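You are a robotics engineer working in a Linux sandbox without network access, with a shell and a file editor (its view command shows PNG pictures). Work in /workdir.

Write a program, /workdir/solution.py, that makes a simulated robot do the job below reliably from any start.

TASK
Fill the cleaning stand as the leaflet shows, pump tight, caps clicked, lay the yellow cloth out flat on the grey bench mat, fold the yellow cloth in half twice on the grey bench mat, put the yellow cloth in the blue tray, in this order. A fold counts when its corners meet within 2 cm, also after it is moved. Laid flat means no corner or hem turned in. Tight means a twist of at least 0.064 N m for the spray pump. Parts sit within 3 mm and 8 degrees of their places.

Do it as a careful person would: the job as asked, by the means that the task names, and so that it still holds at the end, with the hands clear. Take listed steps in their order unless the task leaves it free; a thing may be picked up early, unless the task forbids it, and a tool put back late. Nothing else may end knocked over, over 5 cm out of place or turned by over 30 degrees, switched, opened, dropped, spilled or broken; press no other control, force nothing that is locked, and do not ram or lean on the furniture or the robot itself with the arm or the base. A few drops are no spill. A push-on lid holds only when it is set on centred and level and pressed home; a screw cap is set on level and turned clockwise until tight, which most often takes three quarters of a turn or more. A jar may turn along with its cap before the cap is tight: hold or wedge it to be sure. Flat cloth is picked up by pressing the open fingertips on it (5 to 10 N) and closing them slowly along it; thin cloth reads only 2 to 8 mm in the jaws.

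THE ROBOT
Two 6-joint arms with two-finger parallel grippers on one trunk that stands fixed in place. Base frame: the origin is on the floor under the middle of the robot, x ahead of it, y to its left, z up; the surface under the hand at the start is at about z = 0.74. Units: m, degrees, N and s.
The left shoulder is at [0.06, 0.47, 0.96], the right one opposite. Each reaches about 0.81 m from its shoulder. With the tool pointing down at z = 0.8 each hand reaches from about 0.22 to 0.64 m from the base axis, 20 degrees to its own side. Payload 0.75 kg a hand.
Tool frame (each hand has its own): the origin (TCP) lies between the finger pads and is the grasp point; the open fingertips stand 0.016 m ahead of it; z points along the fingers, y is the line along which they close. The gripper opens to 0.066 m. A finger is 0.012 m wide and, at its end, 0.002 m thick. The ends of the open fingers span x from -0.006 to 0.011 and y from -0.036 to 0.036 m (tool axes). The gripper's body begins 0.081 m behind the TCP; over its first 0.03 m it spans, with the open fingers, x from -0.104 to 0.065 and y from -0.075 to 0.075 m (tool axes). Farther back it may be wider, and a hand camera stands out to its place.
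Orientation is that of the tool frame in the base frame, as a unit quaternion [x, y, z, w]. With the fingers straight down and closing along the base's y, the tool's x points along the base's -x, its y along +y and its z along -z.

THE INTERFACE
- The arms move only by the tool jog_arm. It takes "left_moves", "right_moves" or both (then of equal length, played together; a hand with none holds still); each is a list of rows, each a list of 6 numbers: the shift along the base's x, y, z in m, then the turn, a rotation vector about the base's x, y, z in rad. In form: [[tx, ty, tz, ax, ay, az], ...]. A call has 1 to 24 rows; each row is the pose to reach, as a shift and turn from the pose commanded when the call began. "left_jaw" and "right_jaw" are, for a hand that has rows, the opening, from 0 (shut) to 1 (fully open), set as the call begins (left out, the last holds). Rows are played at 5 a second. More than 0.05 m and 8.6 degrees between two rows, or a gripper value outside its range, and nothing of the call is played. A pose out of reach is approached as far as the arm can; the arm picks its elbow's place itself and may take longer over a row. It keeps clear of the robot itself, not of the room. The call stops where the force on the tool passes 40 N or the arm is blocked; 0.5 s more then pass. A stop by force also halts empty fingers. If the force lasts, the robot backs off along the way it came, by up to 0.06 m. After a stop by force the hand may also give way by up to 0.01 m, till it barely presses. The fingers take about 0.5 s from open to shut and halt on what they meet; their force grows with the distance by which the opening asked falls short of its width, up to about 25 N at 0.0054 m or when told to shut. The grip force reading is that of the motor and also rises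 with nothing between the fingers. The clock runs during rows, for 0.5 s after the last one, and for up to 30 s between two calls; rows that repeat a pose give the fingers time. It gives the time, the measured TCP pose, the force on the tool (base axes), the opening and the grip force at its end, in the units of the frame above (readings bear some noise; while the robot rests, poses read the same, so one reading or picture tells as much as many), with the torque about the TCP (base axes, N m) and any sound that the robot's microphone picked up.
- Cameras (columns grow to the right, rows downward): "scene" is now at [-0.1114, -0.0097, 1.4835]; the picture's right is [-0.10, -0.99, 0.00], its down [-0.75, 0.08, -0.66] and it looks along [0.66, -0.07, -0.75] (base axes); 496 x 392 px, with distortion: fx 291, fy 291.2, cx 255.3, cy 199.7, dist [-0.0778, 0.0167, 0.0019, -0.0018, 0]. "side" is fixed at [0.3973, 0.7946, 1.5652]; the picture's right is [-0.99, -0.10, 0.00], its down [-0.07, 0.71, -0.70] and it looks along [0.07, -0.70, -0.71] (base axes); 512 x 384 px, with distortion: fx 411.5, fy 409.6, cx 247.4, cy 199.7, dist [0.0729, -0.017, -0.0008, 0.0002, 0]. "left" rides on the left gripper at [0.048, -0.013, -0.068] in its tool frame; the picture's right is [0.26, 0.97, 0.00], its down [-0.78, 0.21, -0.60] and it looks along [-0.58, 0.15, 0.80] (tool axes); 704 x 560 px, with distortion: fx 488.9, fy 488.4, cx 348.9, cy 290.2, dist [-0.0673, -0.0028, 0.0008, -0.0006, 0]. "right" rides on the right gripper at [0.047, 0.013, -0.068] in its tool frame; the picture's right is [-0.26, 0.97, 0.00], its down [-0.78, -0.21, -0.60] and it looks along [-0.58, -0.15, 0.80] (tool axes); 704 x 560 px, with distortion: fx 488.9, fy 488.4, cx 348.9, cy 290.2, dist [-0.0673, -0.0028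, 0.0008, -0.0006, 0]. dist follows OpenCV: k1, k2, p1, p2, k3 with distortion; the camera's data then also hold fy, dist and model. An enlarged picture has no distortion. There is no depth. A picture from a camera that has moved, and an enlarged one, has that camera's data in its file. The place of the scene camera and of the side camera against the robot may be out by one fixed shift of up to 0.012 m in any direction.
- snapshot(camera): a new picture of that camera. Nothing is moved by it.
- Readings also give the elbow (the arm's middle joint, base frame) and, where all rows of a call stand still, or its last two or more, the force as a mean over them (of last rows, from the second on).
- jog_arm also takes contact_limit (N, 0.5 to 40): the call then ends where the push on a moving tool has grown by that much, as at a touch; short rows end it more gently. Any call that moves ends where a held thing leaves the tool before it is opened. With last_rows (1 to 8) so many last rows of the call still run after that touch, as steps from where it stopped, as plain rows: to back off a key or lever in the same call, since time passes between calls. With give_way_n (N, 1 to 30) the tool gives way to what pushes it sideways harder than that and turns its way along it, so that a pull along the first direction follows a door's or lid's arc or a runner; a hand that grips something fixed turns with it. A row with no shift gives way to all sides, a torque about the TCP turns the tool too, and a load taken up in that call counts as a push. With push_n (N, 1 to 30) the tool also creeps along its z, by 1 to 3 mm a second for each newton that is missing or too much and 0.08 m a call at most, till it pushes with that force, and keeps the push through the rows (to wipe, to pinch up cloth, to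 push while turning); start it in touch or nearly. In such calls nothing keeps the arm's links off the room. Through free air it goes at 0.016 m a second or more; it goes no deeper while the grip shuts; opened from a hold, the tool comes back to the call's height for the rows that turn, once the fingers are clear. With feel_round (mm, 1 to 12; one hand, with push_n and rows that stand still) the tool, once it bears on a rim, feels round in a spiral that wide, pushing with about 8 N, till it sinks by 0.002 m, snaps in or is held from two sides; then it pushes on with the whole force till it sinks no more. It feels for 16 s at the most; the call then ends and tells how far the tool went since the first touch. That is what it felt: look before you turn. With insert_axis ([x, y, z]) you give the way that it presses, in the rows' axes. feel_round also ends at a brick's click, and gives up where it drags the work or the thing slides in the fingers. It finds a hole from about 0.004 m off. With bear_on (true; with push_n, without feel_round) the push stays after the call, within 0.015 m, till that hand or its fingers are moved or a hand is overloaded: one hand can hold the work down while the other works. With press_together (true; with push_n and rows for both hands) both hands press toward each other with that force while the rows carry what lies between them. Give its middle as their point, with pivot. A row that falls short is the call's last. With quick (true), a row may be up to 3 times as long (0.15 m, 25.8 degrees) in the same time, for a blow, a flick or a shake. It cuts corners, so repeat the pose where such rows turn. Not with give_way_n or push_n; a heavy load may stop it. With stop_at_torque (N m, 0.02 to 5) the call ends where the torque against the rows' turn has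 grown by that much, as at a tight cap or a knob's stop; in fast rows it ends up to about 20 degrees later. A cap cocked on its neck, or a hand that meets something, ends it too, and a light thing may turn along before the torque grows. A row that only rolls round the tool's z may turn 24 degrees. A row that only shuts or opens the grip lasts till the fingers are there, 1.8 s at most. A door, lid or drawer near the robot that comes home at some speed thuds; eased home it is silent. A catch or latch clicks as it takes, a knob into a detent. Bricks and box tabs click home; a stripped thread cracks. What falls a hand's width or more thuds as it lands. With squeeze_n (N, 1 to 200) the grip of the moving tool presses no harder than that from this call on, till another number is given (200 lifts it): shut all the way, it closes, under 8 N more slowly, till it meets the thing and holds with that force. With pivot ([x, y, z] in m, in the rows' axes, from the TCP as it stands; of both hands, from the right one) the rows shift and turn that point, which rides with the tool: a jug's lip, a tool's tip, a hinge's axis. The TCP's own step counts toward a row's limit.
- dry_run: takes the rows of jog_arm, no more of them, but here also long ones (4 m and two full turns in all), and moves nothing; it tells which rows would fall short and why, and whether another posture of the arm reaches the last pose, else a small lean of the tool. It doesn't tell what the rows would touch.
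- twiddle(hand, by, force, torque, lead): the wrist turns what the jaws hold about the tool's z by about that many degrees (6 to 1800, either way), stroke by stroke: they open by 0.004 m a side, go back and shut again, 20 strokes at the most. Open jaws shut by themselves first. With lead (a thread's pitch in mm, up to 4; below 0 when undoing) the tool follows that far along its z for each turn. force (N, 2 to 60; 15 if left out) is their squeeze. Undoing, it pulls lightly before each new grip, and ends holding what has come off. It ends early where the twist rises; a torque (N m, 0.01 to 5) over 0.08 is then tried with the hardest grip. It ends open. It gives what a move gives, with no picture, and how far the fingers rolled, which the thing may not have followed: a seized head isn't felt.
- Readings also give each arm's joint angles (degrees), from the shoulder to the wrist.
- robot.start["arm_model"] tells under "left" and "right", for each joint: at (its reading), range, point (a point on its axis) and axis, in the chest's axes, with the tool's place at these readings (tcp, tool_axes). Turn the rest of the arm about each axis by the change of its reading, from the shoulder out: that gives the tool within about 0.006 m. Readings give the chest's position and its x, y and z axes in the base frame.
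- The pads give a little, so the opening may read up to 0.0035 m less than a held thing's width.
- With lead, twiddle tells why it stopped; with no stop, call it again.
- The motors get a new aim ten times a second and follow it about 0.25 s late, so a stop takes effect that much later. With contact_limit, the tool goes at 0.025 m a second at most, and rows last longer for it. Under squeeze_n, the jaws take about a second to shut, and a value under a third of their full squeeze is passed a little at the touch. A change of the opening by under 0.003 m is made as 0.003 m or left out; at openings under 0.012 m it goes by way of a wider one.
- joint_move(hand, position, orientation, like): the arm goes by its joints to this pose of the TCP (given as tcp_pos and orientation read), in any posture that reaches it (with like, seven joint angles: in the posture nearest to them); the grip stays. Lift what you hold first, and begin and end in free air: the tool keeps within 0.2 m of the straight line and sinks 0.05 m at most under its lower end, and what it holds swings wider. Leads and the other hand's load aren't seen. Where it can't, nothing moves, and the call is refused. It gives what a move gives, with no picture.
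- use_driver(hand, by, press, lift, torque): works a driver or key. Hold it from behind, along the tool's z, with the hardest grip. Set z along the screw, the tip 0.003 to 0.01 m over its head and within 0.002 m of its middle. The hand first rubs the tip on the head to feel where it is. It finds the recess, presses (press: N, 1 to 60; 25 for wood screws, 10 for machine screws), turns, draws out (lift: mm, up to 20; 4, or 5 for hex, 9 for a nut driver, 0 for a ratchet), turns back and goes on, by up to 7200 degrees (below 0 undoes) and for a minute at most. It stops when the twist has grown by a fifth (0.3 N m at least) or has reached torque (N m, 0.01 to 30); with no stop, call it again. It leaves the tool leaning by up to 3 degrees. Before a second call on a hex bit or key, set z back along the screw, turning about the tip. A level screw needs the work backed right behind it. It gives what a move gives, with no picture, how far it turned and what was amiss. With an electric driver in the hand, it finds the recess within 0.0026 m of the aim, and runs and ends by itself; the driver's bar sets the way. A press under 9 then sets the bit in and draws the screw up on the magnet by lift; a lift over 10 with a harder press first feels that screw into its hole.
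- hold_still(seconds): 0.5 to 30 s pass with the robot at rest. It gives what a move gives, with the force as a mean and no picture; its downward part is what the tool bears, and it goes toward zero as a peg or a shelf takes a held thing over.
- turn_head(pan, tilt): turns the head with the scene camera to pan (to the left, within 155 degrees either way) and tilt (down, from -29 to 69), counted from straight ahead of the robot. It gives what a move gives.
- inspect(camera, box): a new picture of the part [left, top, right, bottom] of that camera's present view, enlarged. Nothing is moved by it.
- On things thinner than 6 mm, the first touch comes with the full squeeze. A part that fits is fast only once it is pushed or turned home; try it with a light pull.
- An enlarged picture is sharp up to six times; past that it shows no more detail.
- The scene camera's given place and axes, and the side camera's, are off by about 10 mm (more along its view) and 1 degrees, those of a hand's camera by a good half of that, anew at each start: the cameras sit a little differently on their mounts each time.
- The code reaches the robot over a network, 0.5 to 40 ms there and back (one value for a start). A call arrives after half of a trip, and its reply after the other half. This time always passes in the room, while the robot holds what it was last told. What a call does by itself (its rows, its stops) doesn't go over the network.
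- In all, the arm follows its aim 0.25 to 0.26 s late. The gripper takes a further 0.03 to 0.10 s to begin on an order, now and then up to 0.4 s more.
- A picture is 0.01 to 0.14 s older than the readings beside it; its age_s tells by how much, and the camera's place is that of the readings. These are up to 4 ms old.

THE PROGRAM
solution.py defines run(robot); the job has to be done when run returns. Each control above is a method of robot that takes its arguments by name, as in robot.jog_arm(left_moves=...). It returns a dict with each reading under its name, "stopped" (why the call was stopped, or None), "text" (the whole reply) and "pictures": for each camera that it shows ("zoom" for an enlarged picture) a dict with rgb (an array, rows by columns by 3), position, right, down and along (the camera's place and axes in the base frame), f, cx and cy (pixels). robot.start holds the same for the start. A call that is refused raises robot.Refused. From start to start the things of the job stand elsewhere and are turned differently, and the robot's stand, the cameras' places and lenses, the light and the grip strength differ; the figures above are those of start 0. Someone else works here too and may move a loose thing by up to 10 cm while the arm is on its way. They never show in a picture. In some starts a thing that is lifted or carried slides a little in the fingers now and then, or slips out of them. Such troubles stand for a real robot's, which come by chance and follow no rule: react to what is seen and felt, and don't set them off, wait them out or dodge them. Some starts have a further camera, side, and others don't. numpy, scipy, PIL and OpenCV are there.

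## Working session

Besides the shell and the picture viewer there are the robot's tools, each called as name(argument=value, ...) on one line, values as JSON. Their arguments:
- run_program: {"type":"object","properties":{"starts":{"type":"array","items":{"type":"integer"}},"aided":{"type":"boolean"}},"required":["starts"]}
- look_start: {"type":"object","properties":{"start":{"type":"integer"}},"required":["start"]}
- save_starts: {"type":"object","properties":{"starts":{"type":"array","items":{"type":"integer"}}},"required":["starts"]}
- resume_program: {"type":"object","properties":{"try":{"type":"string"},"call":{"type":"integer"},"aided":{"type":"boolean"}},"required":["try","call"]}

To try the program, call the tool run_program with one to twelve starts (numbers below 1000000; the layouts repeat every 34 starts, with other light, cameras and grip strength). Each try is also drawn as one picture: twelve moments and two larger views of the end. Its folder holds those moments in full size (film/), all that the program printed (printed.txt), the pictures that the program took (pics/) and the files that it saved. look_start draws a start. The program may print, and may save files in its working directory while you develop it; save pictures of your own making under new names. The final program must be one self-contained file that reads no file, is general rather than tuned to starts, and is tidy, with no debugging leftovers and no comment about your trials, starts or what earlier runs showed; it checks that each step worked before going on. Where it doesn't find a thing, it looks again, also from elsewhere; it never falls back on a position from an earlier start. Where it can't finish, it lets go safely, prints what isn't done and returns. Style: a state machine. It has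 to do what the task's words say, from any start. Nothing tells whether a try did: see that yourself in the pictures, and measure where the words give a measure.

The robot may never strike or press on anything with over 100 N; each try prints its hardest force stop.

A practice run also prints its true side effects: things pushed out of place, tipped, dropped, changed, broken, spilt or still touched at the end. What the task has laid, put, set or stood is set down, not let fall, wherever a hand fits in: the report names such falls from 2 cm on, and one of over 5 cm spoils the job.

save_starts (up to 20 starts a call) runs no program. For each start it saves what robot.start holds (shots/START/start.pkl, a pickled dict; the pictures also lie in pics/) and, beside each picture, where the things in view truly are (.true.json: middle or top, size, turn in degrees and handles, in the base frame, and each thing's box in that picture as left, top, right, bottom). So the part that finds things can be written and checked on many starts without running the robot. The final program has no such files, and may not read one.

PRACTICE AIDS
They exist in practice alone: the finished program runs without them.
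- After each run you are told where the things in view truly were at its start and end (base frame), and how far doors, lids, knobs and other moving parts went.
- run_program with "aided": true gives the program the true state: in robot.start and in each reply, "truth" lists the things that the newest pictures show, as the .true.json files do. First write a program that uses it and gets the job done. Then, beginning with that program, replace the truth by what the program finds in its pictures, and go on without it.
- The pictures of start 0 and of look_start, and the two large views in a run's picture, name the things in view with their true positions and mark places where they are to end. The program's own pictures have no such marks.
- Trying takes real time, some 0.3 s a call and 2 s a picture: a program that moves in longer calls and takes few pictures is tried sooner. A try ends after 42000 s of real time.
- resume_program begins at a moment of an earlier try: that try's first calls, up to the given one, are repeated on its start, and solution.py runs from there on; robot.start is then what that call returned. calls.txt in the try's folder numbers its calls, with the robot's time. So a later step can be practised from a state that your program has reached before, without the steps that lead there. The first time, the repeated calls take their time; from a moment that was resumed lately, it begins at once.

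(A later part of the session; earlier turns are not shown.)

View /workdir/out/m1.png

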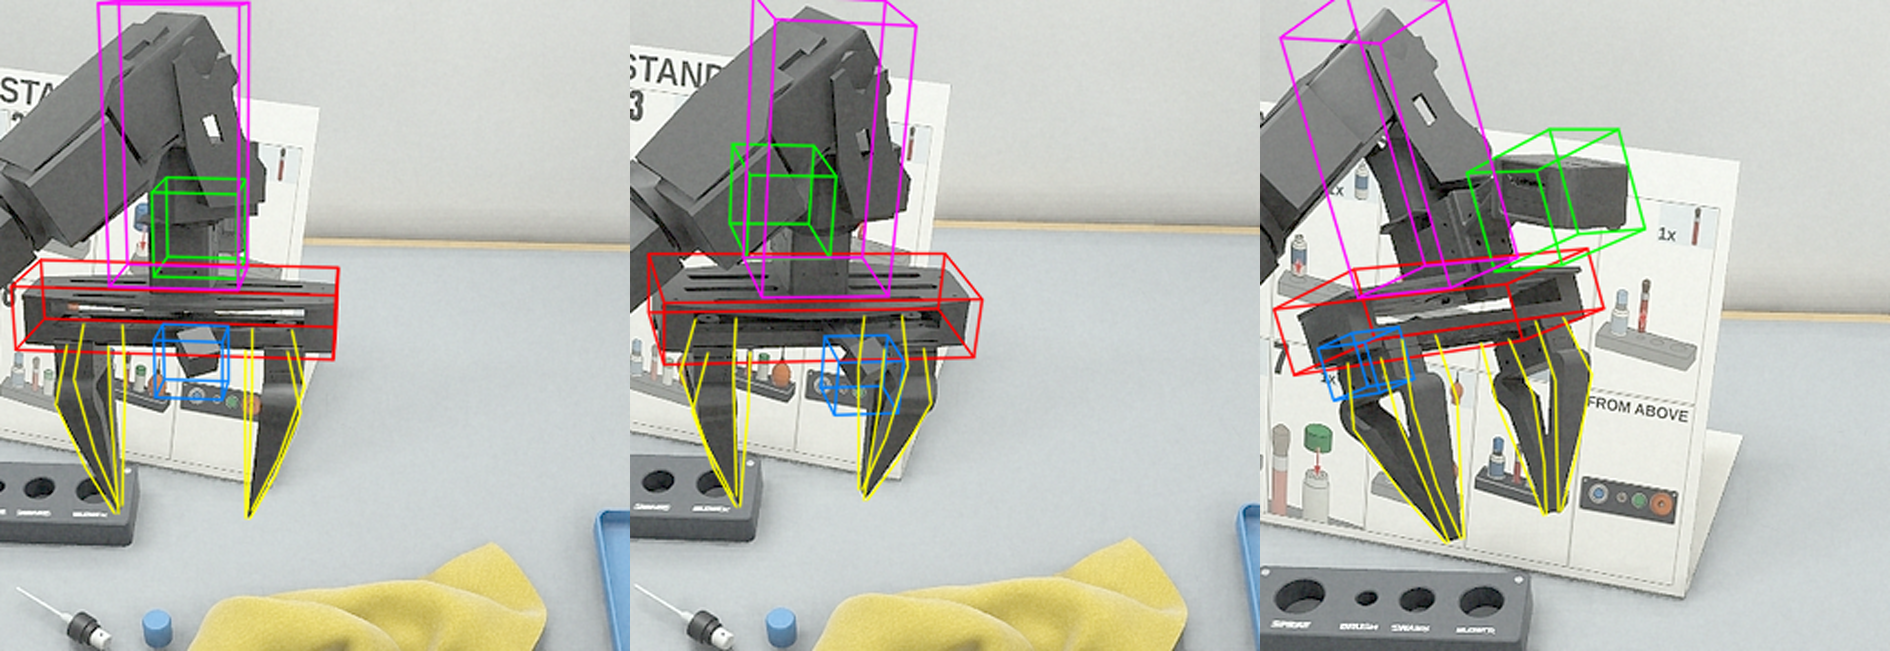

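```bash
cd /workdir; cat > parts/p20_body.py <<'E'
# ---------------------------------------------------------------- the gripper's bulk

FINGER_SECTIONS = np.array([[16.3, -2, 9, 2], [-10, -11.5, 13, 14.5], [-45, -24, 19, 26], [-77, -22, 18, 22]]) * MM
GRIPPER_BOXES = np.array([[[-28, 28], [-75, 75], [-108, -77]], [[-108, -28], [-22, 22], [-135, -98]],
                          [[28, 66], [-27, 27], [-92, -67]], [[-38, 38], [-38, 38], [-228, -108]]]) * MM
FINGERTIP = np.array([0.0035, 0.0, 0.016])


def finger_pieces(width):
    """Both fingers as lists of eight corners, in the tool's axes."""
    return [np.array([[x, side * (width / 2 + y), z] for z, *xs, thick in FINGER_SECTIONS[k:k + 2]
                      for x in xs for y in (0, thick)]) for k in range(3) for side in (-1, 1)]


def body_pieces():
    return [np.array(list(itertools.product(*box))) for box in GRIPPER_BOXES]


def skin(corners, spacing):
    """Points all over the surface of a piece with eight corners."""
    cube = corners.reshape(2, 2, 2, 3)
    shares = [np.linspace(0, 1, int(length(np.diff(cube, axis=k)).max() / spacing) + 2) for k in range(3)]
    grid = np.stack(np.meshgrid(*shares, indexing="ij"), -1).reshape(-1, 3)
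    grid = grid[((grid == 0) | (grid == 1)).any(1)]
    weights = np.stack([1 - grid, grid], -1)
    return np.einsum("ni,nj,nk,ijkc->nc", weights[:, 0], weights[:, 1], weights[:, 2], cube)


BODY_SKIN = np.concatenate([skin(piece, 0.02) for piece in body_pieces()])
FINGER_SKIN = np.concatenate([skin(piece, 0.007 + 0.002 * k) for k, piece in enumerate(finger_pieces(0.002))])


def finger_skin(width):
    return FINGER_SKIN + np.outer(np.sign(FINGER_SKIN[:, 1]), [0, width / 2 - 0.001, 0])


def link_piece(start, end, radius):
    first, second = across(unit(end - start))
    return np.array([p + radius * (a * first + b * second) for p in (start, end) for a in (-1, 1) for b in (-1, 1)])


def arm_pieces(hand, q, width):
    """The fingers, the gripper's body, the forearm and the upper arm, in base axes."""
    elbow, wrist, tool, _ = chain(hand, q)
    return ([tool.world(piece) for piece in finger_pieces(width) + body_pieces()]
            + [link_piece(elbow, wrist, 0.036), link_piece(SHOULDER[hand], elbow, 0.05)])


def arm_skin(hand, pose, width):
    """Points on the gripper and the forearm with the tool at this pose."""
    elbow, wrist, _, _ = chain(hand, inverse(hand, pose))
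    return np.r_[pose.world(np.r_[finger_skin(width), BODY_SKIN]), skin(link_piece(elbow, wrist, 0.034), 0.04)]


def within_reach(hand, pose, bend=16 * DEG):
    """Whether the joints can take the tool there, with some room to their limits."""
    q = inverse(hand, pose)
    return (q[1] < 79 * DEG and bend < q[2] < 150 * DEG and abs(q[3]) < 150 * DEG
            and 10 * DEG < q[4] < 120 * DEG and abs(q[5]) < 166 * DEG)


def fingertip_drop(R, width):
    """How far the fingertips reach below the TCP."""
    return -(np.concatenate(finger_pieces(width)[:2]) @ R[2]).min()


E
cat > parts/p50_shapes.py <<'E'
# ---------------------------------------------------------------- shapes and their edges

def ring(centre, radius, spacing):
    """Points and tangents of a level circle."""
    a = np.linspace(0, 2 * np.pi, max(14, int(2 * np.pi * radius / spacing)), endpoint=False)
    out = np.c_[np.cos(a), np.sin(a), 0 * a]
    return centre + radius * out, np.cross(UP, out)


def line(start, end, spacing):
    count = max(1, int(round(length(end - start) / spacing)))
    return start + np.outer((np.arange(count) + 0.5) / count, end - start), np.tile(unit(end - start), (count, 1))


def joined(curves):
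    return tuple(np.concatenate(part) for part in zip(*curves))


class Turned:
    """A round thing, given in mm as (radius, height) from foot to top, with circles marked on it."""

    def __init__(self, profile, marks=(), spacing=2.0):
        profile = np.array(profile, float) * MM
        self.profile = np.r_[[[0, profile[0, 1]]], profile, [[0, profile[-1, 1]]]]
        self.marks = np.reshape(marks, (-1, 2)) * MM
        self.spacing = spacing * MM
        self.radius, self.height = profile.max(0)
        steps = unit(np.diff(self.profile, axis=0))
        self.normals = np.c_[steps[:, 1], -steps[:, 0]]

    def radius_at(self, z):
        r, heights = self.profile[1:-1].T
        return np.interp(z, heights + 1e-7 * np.arange(len(r)), r, left=-1, right=-1)

    def distance(self, points):
        """Roughly how far points, in the thing's own axes, lie outside it."""
        r, z = np.hypot(points[..., 0], points[..., 1]), points[..., 2]
        if r.min() > self.radius + 0.02:
            return np.hypot(r - self.radius, np.maximum(z - self.height, 0))
        flat, start, step = np.stack([r, z], -1)[..., None, :], self.profile[:-1], np.diff(self.profile, axis=0)
        share = np.clip(((flat - start) * step).sum(-1) / (step * step).sum(-1), 0, 1)
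        return length(flat - start - share[..., None] * step).min(-1) * np.where(r < self.radius_at(z), -1, 1)

    def hides(self, points, eye):
        """Which points lie behind the thing as seen from the eye."""
        rays = unit(eye - points)
        middle = np.einsum("ij,ij->i", [0, 0, self.height / 2] - points, rays)
        steps = np.linspace(-1, 1, 60) * np.hypot(self.height / 2, self.radius) + middle[:, None]
        probe = points[:, None] + rays[:, None] * np.maximum(steps, 0.001)[..., None]
        return (np.hypot(probe[..., 0], probe[..., 1]) < self.radius_at(probe[..., 2]) - 0.25 * MM).any(1)

    def edges(self, eye):
        """Points and tangents of the outline and the creases that show from the eye."""
        curves, reach = [], np.hypot(eye[0], eye[1])

        def facing(points, k):
            return np.einsum("ij,ij->i", unit(points * [1, 1, 0]) * self.normals[k, 0] + UP * self.normals[k, 1],
                             eye - points) > 0

        for k, ((r0, z0), (r1, z1), (out, up)) in enumerate(zip(self.profile, self.profile[1:], self.normals)):
            if abs(out * r0 - up * (eye[2] - z0)) < out * reach:
                side = np.arccos((out * r0 - up * (eye[2] - z0)) / (out * reach))
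                for way in (heading(bearing(eye) + side), heading(bearing(eye) - side)):
                    curves.append(line(way * r0 + UP * z0, way * r1 + UP * z1, self.spacing))
            if k:
                points, tangents = ring(UP * z0, r0, self.spacing)
                below, above = facing(points, k - 1), facing(points, k)
                shown = below | above if self.normals[k - 1] @ self.normals[k] < 0.5 else below ^ above
                curves.append((points[shown], tangents[shown]))
        points, tangents = joined(curves + [ring(UP * z, r, self.spacing) for r, z in self.marks])
        shown = ~self.hides(points, eye)
        return points[shown], tangents[shown]


class Slab:
    """A box with rounded upright corners that stands on its origin, with circles on its top; in mm."""

    def __init__(self, size, corner, circles=(), spacing=3.0):
        self.size, self.corner, self.spacing = np.array(size, float) * MM, corner * MM, spacing * MM
        self.circles = np.reshape(circles, (-1, 3)) * MM
        self.radius, self.height = length(self.size[:2]) / 2, self.size[2]

    def distance(self, points):
        beyond = np.abs(points - UP * self.height / 2) - self.size / 2
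        return length(np.maximum(beyond, 0)) + np.minimum(beyond.max(-1), 0)

    def hides(self, points, eye):
        rays = eye - points + 1e-9
        ends = (np.array([-1, 1])[:, None, None] * (self.size / 2 - MM) + UP * self.height / 2 - points) / rays
        return np.maximum(ends.min(0).max(1), 0) < np.minimum(ends.max(0).min(1), 1)

    def edges(self, eye):
        curves = [ring([x, y, self.height], radius, self.spacing / 2) for x, y, radius in self.circles]
        for k in range(4):
            out, along = heading(k * np.pi / 2), heading((k + 1) * np.pi / 2)
            middle, half = out * self.size / 2, along * (self.size / 2 - self.corner)
            for z in (self.height, 0) if (eye - middle) @ out > 0 else (self.height,):
                curves.append(line(middle - half + UP * z, middle + half + UP * z, self.spacing))
        return joined(curves)


class Thing:
    """A shape at a pose."""

    def __init__(self, shape, pose):
        self.shape, self.pose = shape, pose

    def point(self, height):
        return self.pose.world(UP * height)

    def distance(self, points):
        return self.shape.distance(self.pose.local(points))

    def edges(self, view, others=()):
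        """The points of its edges that this view shows, and the edges' normals in the picture."""
        points, tangents = self.shape.edges(self.pose.local(view.pose.p))
        points, tangents = self.pose.world(points), tangents @ self.pose.R.T
        pixels = view.project(points)
        shown = view.shows(pixels, 4) & (view.pose.local(points)[:, 2] > 0.02)
        for other in others:
            if other is not self and shown.any() and other.stands_before(self, view.pose.p):
                shown[shown] = ~other.shape.hides(other.pose.local(points[shown]), other.pose.local(view.pose.p))
        along = unit(view.project(points + tangents * 0.1 * MM) - pixels)
        return points[shown], along[shown, ::-1] * [1, -1]

    def stands_before(self, other, eye):
        spans = [(thing.point(thing.shape.height / 2) - eye, np.hypot(thing.shape.radius, thing.shape.height / 2))
                 for thing in (self, other)]
        return angle_between(spans[0][0], spans[1][0]) < sum(size / length(way) for way, size in spans)


def gradients(view, blur):
    """The picture's slopes along its columns and rows, in units of its own grain."""
    if ("slopes", blur) not in view.cache:
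        tone = cv2.GaussianBlur(np.sqrt(view.rgb.astype(np.float32) + 12), (0, 0), blur)
        slopes = [cv2.Sobel(tone, cv2.CV_32F, *order, ksize=1) for order in ((1, 0), (0, 1))]
        grain = 2.5 * np.median(length(slopes[0][::5, ::5])) + 0.25 / blur
        view.cache["slopes", blur] = [(slope / grain) for slope in slopes]
    return view.cache["slopes", blur]


def edge_strength(view, pixels, normals, blur):
    """How clearly an edge with the given normal runs through each pixel; pixels are (points, tries, 2)."""
    dx, dy = (sample(slope, pixels) for slope in gradients(view, blur))
    nx, ny = normals[:, 0, None, None], normals[:, 1, None, None]
    return np.maximum(length(dx * nx + dy * ny) - 0.7 * length(dx * ny - dy * nx), 0)


def twists(shifts=(), turns=(), about=np.zeros(3)):
    """The ways a thing may have moved, each of one standard error; about is taken from its origin."""
    return np.array([np.r_[shift, 0, 0, 0] for shift in shifts] + [np.r_[np.cross(about, w), w] for w in turns])


def twisted(pose, twist):
    return Pose(pose.p + twist[:3], turn(twist[3:]) @ pose.R)


def best_of(thing, views, tries, others=(), coarse=1.0 * MM):
    """The pose, among these twists of the thing, at which its edges show best."""
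    total = np.zeros(len(tries))
    for view in views:
        points, normals = thing.edges(view, others)
        if len(points) > 5:
            points, normals = (part[::1 + len(points) // 130] for part in (points, normals))
            blur = 1.0 if coarse < 1.6 * view.pixel_size(thing.pose.p) else 2.5
            turns = Rotation.from_rotvec(tries[:, 3:]).as_matrix()
            moved = np.einsum("tij,nj->nti", turns, points - thing.pose.p) + thing.pose.p + tries[:, :3]
            total += np.tanh(edge_strength(view, view.project(moved), normals, blur) / 2).sum(0)
    return twisted(thing.pose, tries[total.argmax()])


def fit_edges(thing, views, freedom, others=(), reaches=(3, 1.8, 1.2, 0.9)):
    """Move the thing within its freedom till its edges lie on those in the views.

    Returns the share of its edges that each view bears out, and how many points it shows of them.
    """
    start, amounts = thing.pose, np.zeros(len(freedom))
    for reach in np.array(reaches) * MM:
        rows, misses, weights, shares, counts = [np.zeros((0, len(freedom)))], [[]], [[]], [], []
        for view in views:
            points, normals = thing.edges(view, others)
            counts.append(len(points))
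            if len(points) < 6:
                shares.append(0.0)
                continue
            size, pixels = view.pixel_size(points.mean(0)), view.project(points)
            steps = np.linspace(-1, 1, 21) * max(reach / size, 2.5)
            strength = edge_strength(view, pixels[:, None] + steps[:, None] * normals[:, None], normals, 1.0)
            left, here, right = strength[:, :-2], strength[:, 1:-1], strength[:, 2:]
            peaks = np.where((here >= left) & (here >= right), here, 0)
            pick = np.arange(len(points)), (np.sqrt(peaks) * (1 - 0.6 * (steps[1:-1] / steps[-1]) ** 2)).argmax(1)
            shift = 0.5 * (right - left)[pick] / np.maximum((2 * here - left - right)[pick], 1e-6)
            found = (steps[1:-1][pick[1]] + np.clip(shift, -0.5, 0.5) * (steps[1] - steps[0])) * size
            moves = freedom[:, None, :3] + np.cross(freedom[:, None, 3:], points - thing.pose.p)
            rows.append(np.einsum("knc,nc->nk", view.project(points + moves * 1e-3) - pixels, normals) * size / 1e-3)
            misses.append(found)
            weights.append(np.tanh(peaks[pick] / 2) ** 2 / (0.4 * MM + 1.5 * size) ** 2)
            shares.append(np.mean((peaks[pick] > 0.8) & (np.abs(found) < 0.45 * MM + 0.7 * size)))
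        rows, misses, weights = np.concatenate(rows), np.concatenate(misses), np.concatenate(weights)
        step = np.zeros(len(freedom))
        for _ in range(5):
            weighted = rows.T * weights / (1 + ((misses - rows @ step) / (reach / 3)) ** 2)
            step = np.linalg.solve(weighted @ rows + np.eye(len(freedom)), weighted @ misses - amounts)
        amounts += step
        thing.pose = twisted(start, amounts @ freedom)
    return np.array(shares), np.array(counts)


def grid_of(*axes):
    """All sums of one twist from each list."""
    return np.array([sum(choice) for choice in itertools.product(*axes)])


def level_search(reach, step):
    steps = np.arange(-reach, reach + step / 2, step)[:, None]
    return grid_of(steps * np.eye(6)[0], steps * np.eye(6)[1])


E
cat > dev/t_prof.py <<'E'
from dv import *
import sys
r=Run('006_start0'); T=r.T[-1]
# rectified side views: resample each picture on the plane through the axis that faces the camera
ims=[]
def rect(n,foot,axis,rad,z0,z1,k=7):
    v=r.view(n); side=unit(np.cross(axis,v.pose.p-foot))
    u,z=np.meshgrid(np.arange(-rad*k,rad*k)/k,np.arange(z1*k,z0*k,-1)/k)
    im=sample(bgr(v,1,0.8),v.project(foot+u[...,None]*MM*side+z[...,None]*MM*axis))
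    for zz in range(0,z1,10): cv2.line(im,(0,(z1-zz)*k),(14,(z1-zz)*k),(0,0,255),1); cv2.putText(im,str(zz),(14,(z1-zz)*k+4),0,0.4,(0,0,255),1); cv2.line(im,(im.shape[1]-14,(z1-zz)*k),(im.shape[1],(z1-zz)*k),(0,0,255),1)
    for uu in range(-20,21,5): cv2.line(im,((uu+rad)*k,0),((uu+rad)*k,10),(0,0,255),1)
    return im
for name,n in (('spray bottle',30),('swab tube',38),('dust blower',46),('dust brush',54)):
    ims.append(rect(n,at_height(T[name]['centre'],0.74),UP,30,-12,128))
cv2.imwrite('../out/m1.png',np.hstack(ims))
E
cd dev; python3 t_prof.py
```

```text
(no output)
```

View /workdir/out/m1.png

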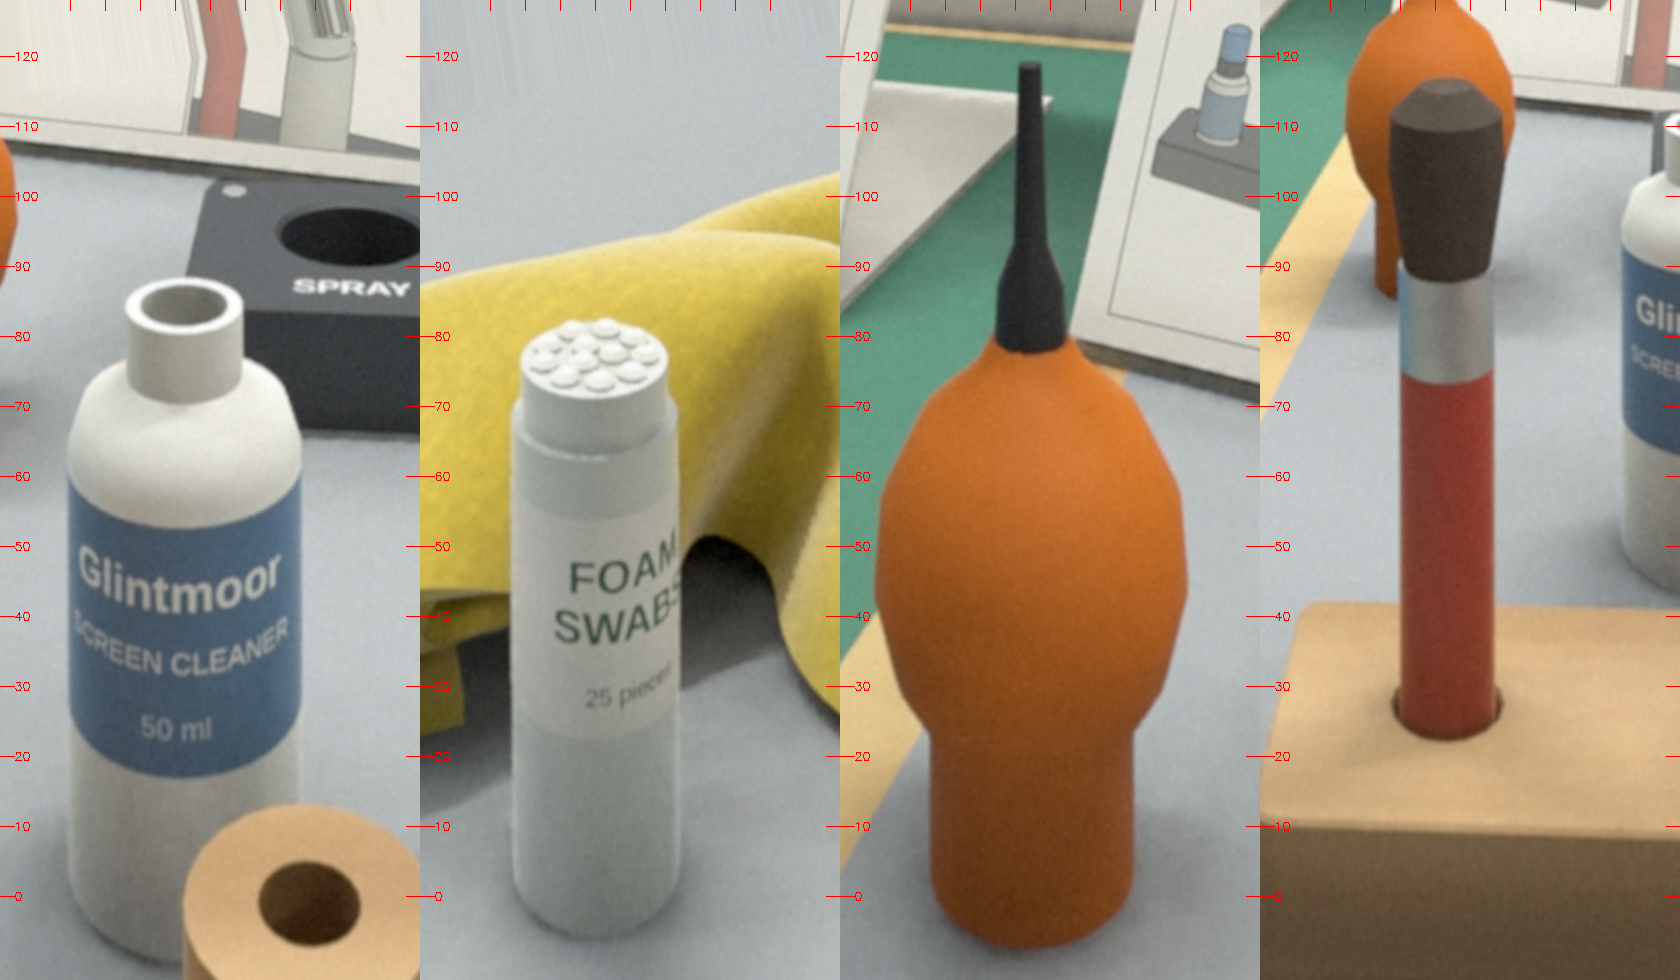

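```bash
cd /workdir; cat > dev/t_prof2.py <<'E'
from dv import *
import sys,time
r=Run('006_start0'); T=r.T[-1]
SH={'spray bottle':(Turned([(16,0),(17,1),(17,59),(16.2,64),(14,69),(8.5,72.5),(8.5,82)],[(17,24),(17,58),(6.3,82)]),(27,30)),
'swab tube':(Turned([(11.5,0),(12,0.7),(12,66),(10.6,66.5),(10.6,75)],[(12,27),(12,57)]),(35,38)),
'dust blower':(Turned([(14,0),(14.5,1),(14.5,22),(20,32),(22.5,45),(21,55),(15,68),(7,76.5),(5,79),(4.7,87),(2.4,92),(1.6,118)],[(5,79)]),(43,46)),
'dust brush':(Turned([(6.7,0),(6.7,85),(8.3,100),(7.8,106),(4,110)],[(6.7,70),(6.7,85)]),(51,54)),
'blue cap':(Turned([(11,0),(11,19.5),(9,21.5)],[(9,21.5)]),(67,70)),
'green cap':(Turned([(13,0),(13,15),(12,16)],[(12,16)]),(75,78)),
'spray pump':(Turned([(1.3,0),(1.3,44),(3,48),(3,60),(11,60.01),(11,73),(9,75),(9,78),(6.5,78.01),(6.5,88)]),(59,62)),
'drilled block':(Slab((110,48,24),4),(83,86)),
'stand':(Slab((175,52,27),4,[(-58,2,18),(-13,2,7.5),(20,2,13),(63,2,15.5)]),(91,94)),
}
if __name__=='__main__':
  ims=[]
  for name,(sh,ns) in SH.items():
    if len(sys.argv)>1 and name.split()[-1] not in sys.argv: continue
    V=[r.view(n) for n in ns]
    for v,n in zip(V,ns):
        for pc in finger_pieces(0.066):
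            m=np.zeros(v.hidden.shape,np.uint8); cv2.fillConvexPoly(m,cv2.convexHull(v.project(r.tool(n,'left').world(pc)).astype(np.int32)),1); v.hidden|=m>0
    X=np.eye(3); free=twists(X[:2]*4*MM)
    if name=='stand': P=Pose([0.585,0.238,0.74],rot_z(-102*DEG)); free=twists(X[:2]*9*MM,[UP*0.1])
    elif name=='spray pump':
        a=heading(-121*DEG)*np.cos(4*DEG)-UP*np.sin(4*DEG); P=Pose(np.array(T[name]['centre'])-a*0.044+[0,0,0.002],turn_between(UP,a)); free=twists(X*4*MM,[UP*0.05,np.cross(a,UP)*0.05],a*0.07)
    elif name=='drilled block': P=Pose(at_height(T[name]['centre'],0.74),rot_z(-86*DEG)); free=twists(X[:2]*4*MM,[UP*0.05])
    else: P=Pose(at_height(T[name]['centre'],0.744 if 'brush' in name else 0.74),np.eye(3)); free=twists(X*4*MM)
    th=Thing(sh,P); t=time.time()
    tries=level_search(0.006,0.001) if name!='stand' else grid_of(level_search(0.03,0.003),np.outer(np.arange(-12,13,3)*DEG,np.eye(6)[5]))
    th.pose=best_of(th,V,tries,coarse=0.003 if name=='stand' else 0.001); q=fit_edges(th,V,free); print(name,q,(P.offset_to(th.pose)*[1e3,1e3,1e3,57,57,57]).round(1),round(time.time()-t,2))
    for v in V:
        k=2; im=bgr(v,k,0.8); pts,nr=th.edges(v); px=(v.project(pts)+0.5)*k-0.5
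        for p in px: cv2.circle(im,tuple(np.rint(p*16).astype(int)),22,(0,0,255) if 'brush' not in name and 'blower' not in name else (0,255,0),-1,cv2.LINE_AA,4)
        c=(px.min(0)+px.max(0))/2; h=np.ptp(px,axis=0).max()/2+40
        ims.append(cv2.resize(cv2.getRectSubPix(im,(int(2*h),int(2*h)),tuple(c)),(640,640),interpolation=cv2.INTER_AREA))
  cv2.imwrite('../out/m1.png',mont(ims,min(6,len(ims)) if len(ims)>6 else 3,330 if len(ims)>6 else 640))
E
cd dev; python3 t_prof2.py
```

```text
spray bottle (array([0.81, 0.71]), array([224, 224])) [5.3 4.1 0.2 0.  0.  0. ] 0.11
swab tube (array([0.8 , 0.81]), array([207, 212])) [5.6 3.1 0.2 0.  0.  0. ] 0.08
dust blower (array([0.81, 0.84]), array([205, 194])) [ 4.7  4.7 -1.2  0.   0.   0. ] 0.08
dust brush (array([0.8 , 0.79]), array([158, 157])) [4.5 4.1 0.1 0.  0.  0. ] 0.06
blue cap (array([0.84, 0.9 ]), array([82, 83])) [5.5 3.5 1.  0.  0.  0. ] 0.05
green cap (array([0.84, 0.87]), array([93, 95])) [ 5.7  3.2 -0.5  0.   0.   0. ] 0.05
spray pump (array([0.71, 0.73]), array([170, 165])) [ 8.2  4.2 -4.  -0.5  0.3 -0.4] 0.06
drilled block (array([0.89, 0.75]), array([141, 128])) [4.1 3.5 0.  0.  0.  0.7] 0.04
stand (array([0.32, 0.26]), array([423, 410])) [18.7 11.6  0.   0.   0.  12.3] 0.2
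```

View /workdir/out/m1.png

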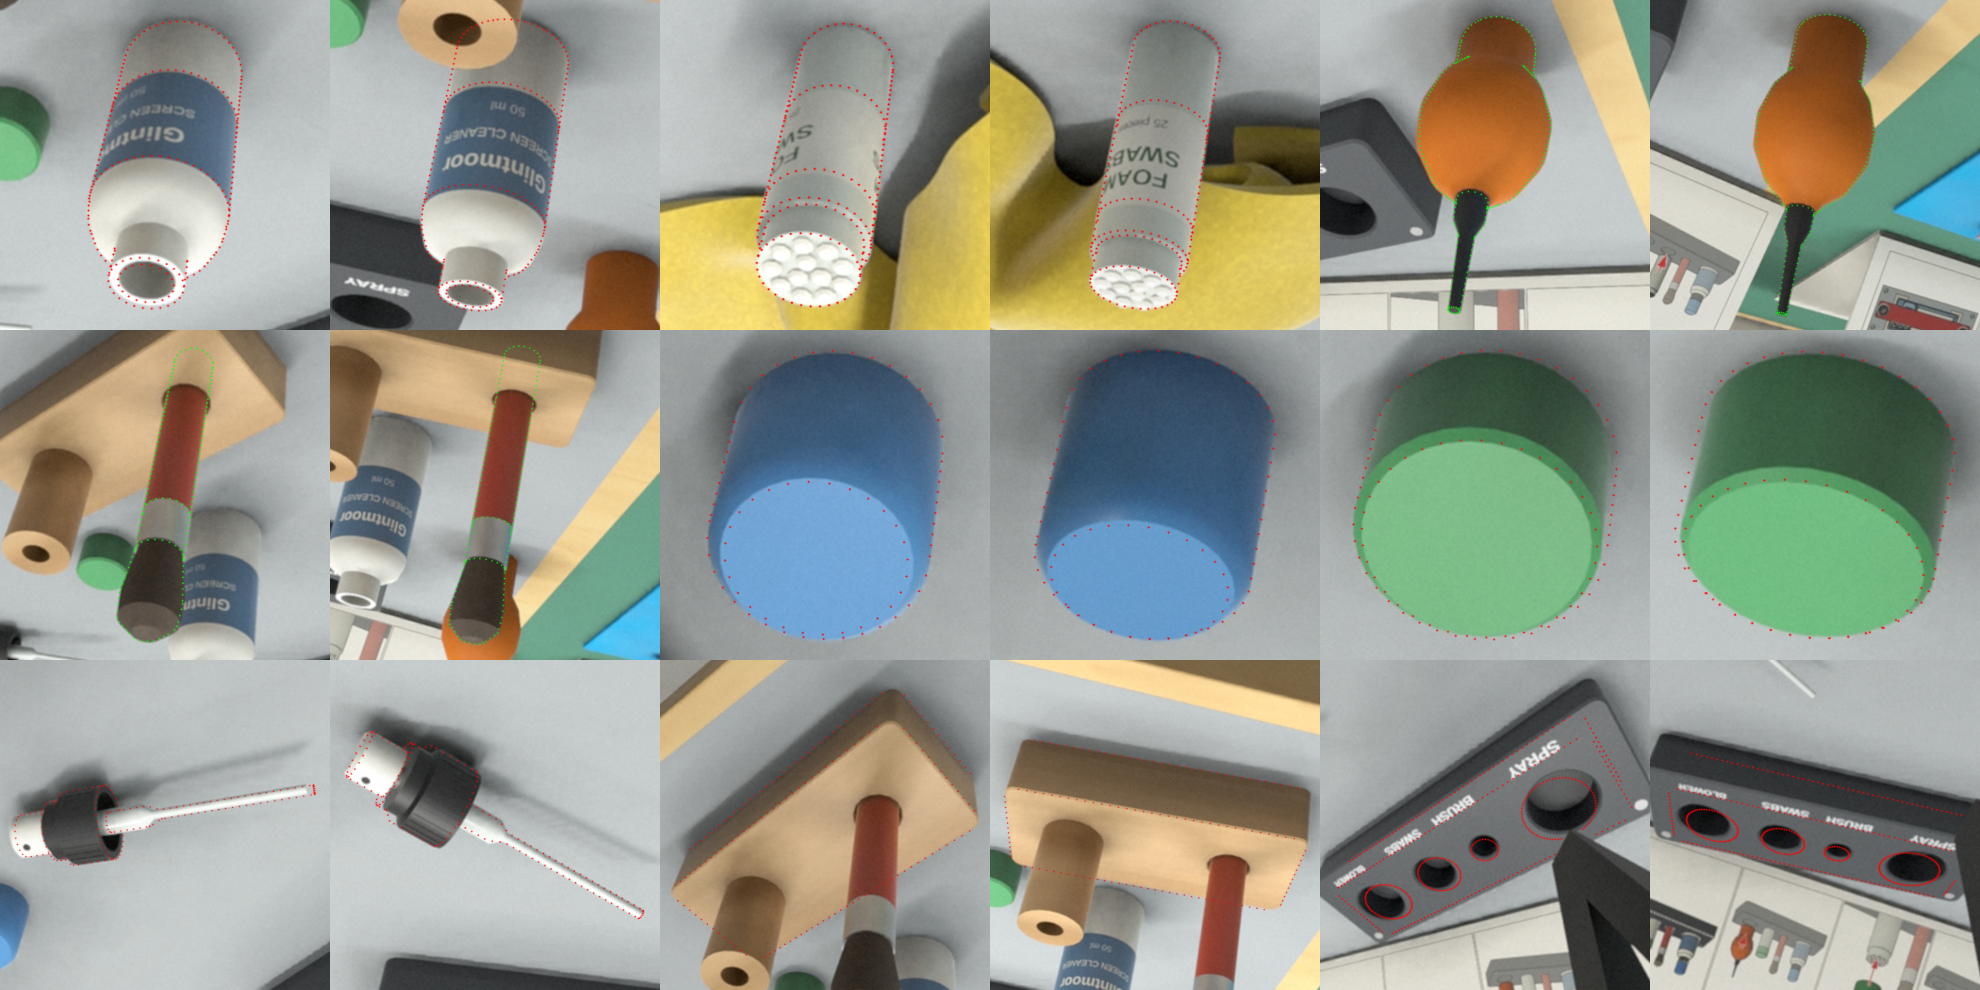

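```bash
cd /workdir; cat > dev/t_prof3.py <<'E'
from dv import *
from scipy.optimize import minimize
r=Run('006_start0'); T=r.T[-1]; X=np.eye(3)
def views(ns):
    V=[r.view(n) for n in ns]
    for v,n in zip(V,ns):
        for pc in finger_pieces(0.066):
            m=np.zeros(v.hidden.shape,np.uint8); cv2.fillConvexPoly(m,cv2.convexHull(v.project(r.tool(n,'left').world(pc)).astype(np.int32)),1); v.hidden|=cv2.dilate(m,np.ones((9,9),np.uint8))>0
    return V
def score(sh,poses,V):
    s=0
    for P,v in zip(poses,V):
        p,n=Thing(sh,P).edges(v); s+=np.sqrt(edge_strength(v,v.project(p)[:,None],n,max(1.0,round(0.0004/v.pixel_size(P.p),1)))).mean()
    return s
M={'spray bottle':(lambda a:Turned([(a[0]-1,0),(a[0],1),(a[0],a[1]),(a[2],a[3]),(a[4],a[5]),(a[6],a[7]),(a[6],a[8])],[(a[0],a[9]),(a[0],a[10]),(a[11],a[8])],1),[17,59,16.2,64,14,69,8.3,72.5,82,25,58,6.2],(27,30)),
'swab tube':(lambda a:Turned([(a[0]-.5,0),(a[0],.7),(a[0],a[1]),(a[2],a[1]+1),(a[2],a[3])],[(a[0],a[4]),(a[0],a[5])],1),[12,66,10.6,75,27,57],(35,38)),
'dust blower':(lambda a:Turned([(a[0]-.5,0),(a[0],1),(a[0],a[1]),(a[2],a[3]),(a[4],a[5]),(a[6],a[7]),(a[8],a[9]),(a[10],a[11]),(a[12],a[13]),(a[14],a[15]),(a[16],a[17]),(a[18],118)],[(a[12],a[13])],1),[14.5,22,20,32,22.5,45,21,55,15,68,7,76.5,5,79,4.7,87,2.4,92,1.6],(43,46)),
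'dust brush':(lambda a:Turned([(a[0],22),(a[0],a[1]),(a[2],a[3]),(a[4],a[5]),(a[6],110)],[(a[0],a[7]),(a[0],a[1])],1),[6.7,85,8.3,100,7.8,106,4,70],(51,54)),
'blue cap':(lambda a:Turned([(a[0],0),(a[0],a[1]),(a[2],a[3])],[(a[2],a[3])],1),[10.8,19.5,9.3,21.5],(67,70)),
'green cap':(lambda a:Turned([(a[0],0),(a[0],a[1]),(a[2],a[3])],[(a[2],a[3]),(a[0],a[1])],1),[12.8,15,11.8,16],(75,78)),
'spray pump':(lambda a:Turned([(a[0],0),(a[0],a[1]),(a[2],a[3]),(a[2],a[4]),(a[5],a[4]+.01),(a[5],a[6]),(a[7],a[8]),(a[7],a[9]),(a[10],a[9]+.01),(a[10],a[11])],[],1),[1.3,44,3,47,59,10.8,71,9,72,77,6.5,88],(59,62))}
for name,(f,a,ns) in M.items():
    V=views(ns); a=np.array(a,float); free=twists(X*4*MM)
    P=Pose(at_height(T[name]['centre'],0.744 if 'brush' in name else 0.74)+[0.005,0.004,0],X)
    if name=='spray pump':
        ax=heading(-121*DEG)*np.cos(4*DEG)-UP*np.sin(4*DEG); P=Pose(np.array(T[name]['centre'])-ax*0.044+[0.008,0.004,-0.002],turn_between(UP,ax)); free=twists(X*4*MM,[UP*0.05,np.cross(ax,UP)*0.05],ax*0.07)
    for it in range(3):
        th=Thing(f(a),P); fit_edges(th,V,free); P=th.pose; poses=[]
        for v in V:
            t2=Thing(f(a),P); fit_edges(t2,[v],twists(v.pose.R.T[:2]*0.5*MM),reaches=(1.2,0.9)); poses.append(t2.pose)
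        for i in range(len(a)):
            ds=np.arange(-6,7)*(0.2 if it else 0.35); sc=[]
            for d in ds:
                b=a.copy(); b[i]+=d; sc.append(score(f(b),poses,V)-0.004*d*d)
            a[i]+=ds[np.argmax(ndimage.gaussian_filter1d(sc,0.7))]
    th=Thing(f(a),P); print(name,a.round(1),fit_edges(th,V,free)[0].round(2),'z',(th.pose.p[2]*1e3).round(1),th.pose.R[:,2].round(3))
V=views((91,94))+[r.view(n) for n in (8,17)]; ims=[]
P=Pose([0.603,0.25,0.74],rot_z(-90*DEG)); k=4.5
for v in V:
    u,w=np.meshgrid(np.arange(-110*k,110*k)/k,np.arange(45*k,-45*k,-1)/k)
    im=sample(bgr(v,1,0.6),v.project(P.world(np.stack([u,w,0*u+27],-1)*MM)))
    for x in range(-100,101,10): cv2.line(im,(int((x+110)*k),0),(int((x+110)*k),12),(0,0,255),1); cv2.putText(im,str(x),(int((x+110)*k)-8,24),0,0.35,(0,0,255),1)
    for y in range(-40,41,10): cv2.line(im,(0,int((45-y)*k)),(12,int((45-y)*k)),(0,0,255),1)
    ims.append(im)
cv2.imwrite('../out/m1.png',mont(ims,2,990))
E
cd dev; python3 t_prof3.py
```

```text
spray bottle [16.8 61.2 16.6 63.6 14.4 68.4  8.5 71.8 81.6 25.4 59.2  6.2] [0.94 0.9 ] z 740.1 [0. 0. 1.]
swab tube [12.2 66.8 10.8 75.  29.2 59. ] [0.84 0.9 ] z 739.9 [0. 0. 1.]
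dust blower [14.8 21.4 20.  32.4 22.8 43.6 21.8 55.4 15.6 67.4  6.4 76.5  5.4 78.4  4.7 86.1  2.4 92.2  1.6] [0.97 0.99] z 738.9 [0. 0. 1.]
dust brush [  6.7  84.4   8.3  99.4   8.  106.2   4.2  70. ] [0.95 0.93] z 744.1 [0. 0. 1.]
blue cap [11.  19.1  9.5 21.5] [0.99 1.  ] z 740.8 [0. 0. 1.]
green cap [12.6 15.  11.8 16. ] [0.98 0.99] z 739.9 [0. 0. 1.]
spray pump [ 0.8 44.8  3.6 49.4 59.  10.9 70.3  7.  75.6 77.9  6.5 88.2] [0.81 0.89] z 755.5 [-0.52 -0.85 -0.06]
```

View /workdir/out/m1.png

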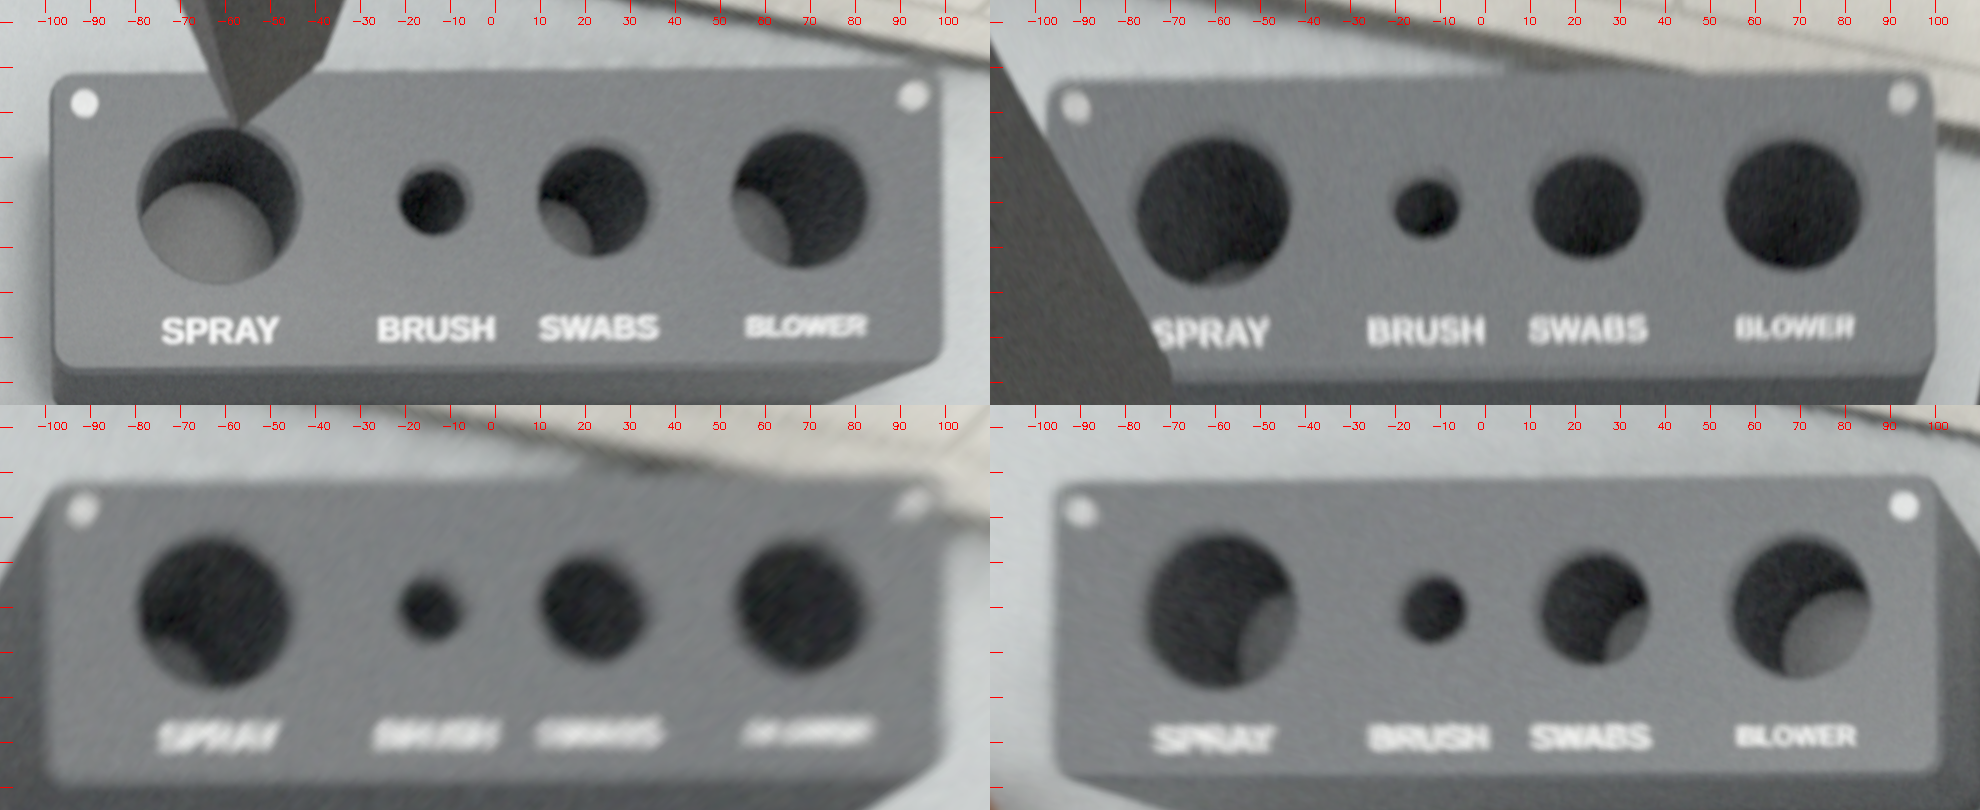

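```bash
cd /workdir; python3 - <<'E'
s=open('parts/p50_shapes.py').read()
old=s[s.index('class Slab:'):s.index('    def distance(self, points):\n        beyond')]
new='''class Slab:
    """A box with rounded upright corners that stands on its origin, with chamfered holes in its top; in mm."""

    CHAMFER = 1.2 * MM

    def __init__(self, size, corner, holes=(), spacing=3.0):
        self.size, self.corner, self.spacing = np.array(size, float) * MM, corner * MM, spacing * MM
        self.holes = np.reshape(holes, (-1, 3)) * MM
        self.radius, self.height = length(self.size[:2]) / 2, self.size[2]

'''
s=s.replace(old,new)
s=s.replace('''        curves = [ring([x, y, self.height], radius, self.spacing / 2) for x, y, radius in self.circles]
''','''        curves = []
        for x, y, radius in self.holes:
            points, tangents = ring([x, y, self.height - self.CHAMFER], radius, self.spacing / 2)
            lip = (np.cross(tangents, UP) + UP) * self.CHAMFER
            behind_lip = np.einsum("ij,ij->i", eye - points, np.cross(tangents, lip)) > 0
            curves.append((points + lip * behind_lip[:, None], tangents))
''')
open('parts/p50_shapes.py','w').write(s)
E
cat > dev/t_prof4.py <<'E'
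exec(open('t_prof3.py').read().split("M={")[0])
V=views((91,94,17,20,14))
def f(a):
    Slab.CHAMFER=a[12]*MM
    return Slab((a[0],a[1],a[2]),5,[(a[3+i],a[7],a[8+i]) for i in range(4)],2)
a=np.array([198,66,26.5,-61.5,-13.5,22,68.5,3.5,17.4,7.2,12.5,15.2,1.2]); P=Pose([0.600,0.25,0.74],rot_z(-89.5*DEG)); free=twists(X*3*MM,[UP*0.05])
for it in range(4):
    th=Thing(f(a),P); q=fit_edges(th,V,free); P=th.pose; poses=[]
    for v in V:
        t2=Thing(f(a),P); fit_edges(t2,[v],twists(v.pose.R.T[:2]*1*MM,[UP*0.003]),reaches=(2,1.2,0.9)); poses.append(t2.pose)
    for i in range(len(a)):
        ds=np.arange(-6,7)*(0.15 if it else 0.35)*(2 if i<2 else 1); sc=[]
        for d in ds:
            b=a.copy(); b[i]+=d; sc.append(score(f(b),poses,V)-0.001*d*d)
        a[i]+=ds[np.argmax(ndimage.gaussian_filter1d(sc,0.7))]
    print(a.round(1),q[0].round(2),P.p*1e3,[ (P.offset_to(p)[:3]*1e3).round(1) for p in poses])
th=Thing(f(a),poses[0]); v=V[0]; k=2; im=bgr(v,k,0.6)
for p in (v.project(th.edges(v)[0])+0.5)*k-0.5: cv2.circle(im,tuple(np.rint(p*16).astype(int)),14,(0,0,255),-1,cv2.LINE_AA,4)
for z,col in ((2,(0,255,0)),(4,(255,0,0)),(6,(0,255,255))):
    for x,y,rr in th.shape.holes[[0,3]]: draw(im,v,th.pose.world(ring([x,y,z*MM],rr,0.001)[0]),col,True,k)
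ims=[im[100:700,420:1220]]
ax=unit([-0.52,-0.85,-0.06]); foot=np.array(T['spray pump']['centre'])-ax*0.044+[0.008,0.004,0]; foot[2]=0.7555
for n in (59,62):
    v=r.view(n); side=unit(np.cross(ax,v.pose.p-foot-ax*0.07)); k=10
    u,z=np.meshgrid(np.arange(-20*k,20*k)/k,np.arange(96*k,36*k,-1)/k)
    im=sample(bgr(v,1,0.5),v.project(foot+u[...,None]*MM*side+z[...,None]*MM*ax))
    for zz in range(40,96,5): cv2.line(im,(0,(96-zz)*k),(24,(96-zz)*k),(0,0,255),1); cv2.putText(im,str(zz),(24,(96-zz)*k+4),0,0.4,(0,0,255),1)
    for uu in range(-15,16,5): cv2.line(im,((uu+20)*k,0),((uu+20)*k,14),(0,0,255),1)
    ims.append(im)
cv2.imwrite('../out/m1.png',np.hstack(ims))
E
cd dev; python3 t_prof4.py
```

```text
[199.4  67.4  26.5 -62.2 -13.8  22.   68.2   3.8  17.8   7.2  12.2  15.2   1.2] [0.82 0.71 0.74 0.8  0.59] [600.15 249.17 739.88] [array([0.1, 0. , 0. ]), array([-0. ,  0.3, -0. ]), array([-0.5,  0. , -0.4]), array([ 0.2, -0.1,  0.2]), array([ 0.1, -0.1,  0.1])]
[199.7  67.4  26.8 -62.2 -14.   22.   68.2   4.2  17.6   7.2  12.3  15.4   1. ] [0.93 0.8  0.78 0.81 0.79] [599.96 249.1  739.53] [array([ 0., -0.,  0.]), array([0. , 0.1, 0. ]), array([-0.5,  0.1, -0.3]), array([ 0.2, -0. ,  0.1]), array([ 0. , -0.4, -0. ])]
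[199.7  67.1  27.  -62.4 -14.   22.   68.2   4.3  17.6   7.2  12.3  15.4   1. ] [0.93 0.92 0.81 0.79 0.87] [599.89 249.11 739.22] [array([-0., -0.,  0.]), array([0. , 0.2, 0.1]), array([-0.6,  0.1, -0.4]), array([ 0.2, -0.1,  0.1]), array([ 0.1, -0.3,  0. ])]
[199.7  67.1  27.  -62.4 -14.   22.   68.2   4.5  17.6   7.2  12.3  15.4   0.9] [0.92 0.89 0.85 0.8  0.88] [599.78 249.11 739.13] [array([-0., -0.,  0.]), array([0. , 0.2, 0.1]), array([-0.5,  0.1, -0.4]), array([ 0.2, -0.1,  0.2]), array([ 0.1, -0.3,  0. ])]
```

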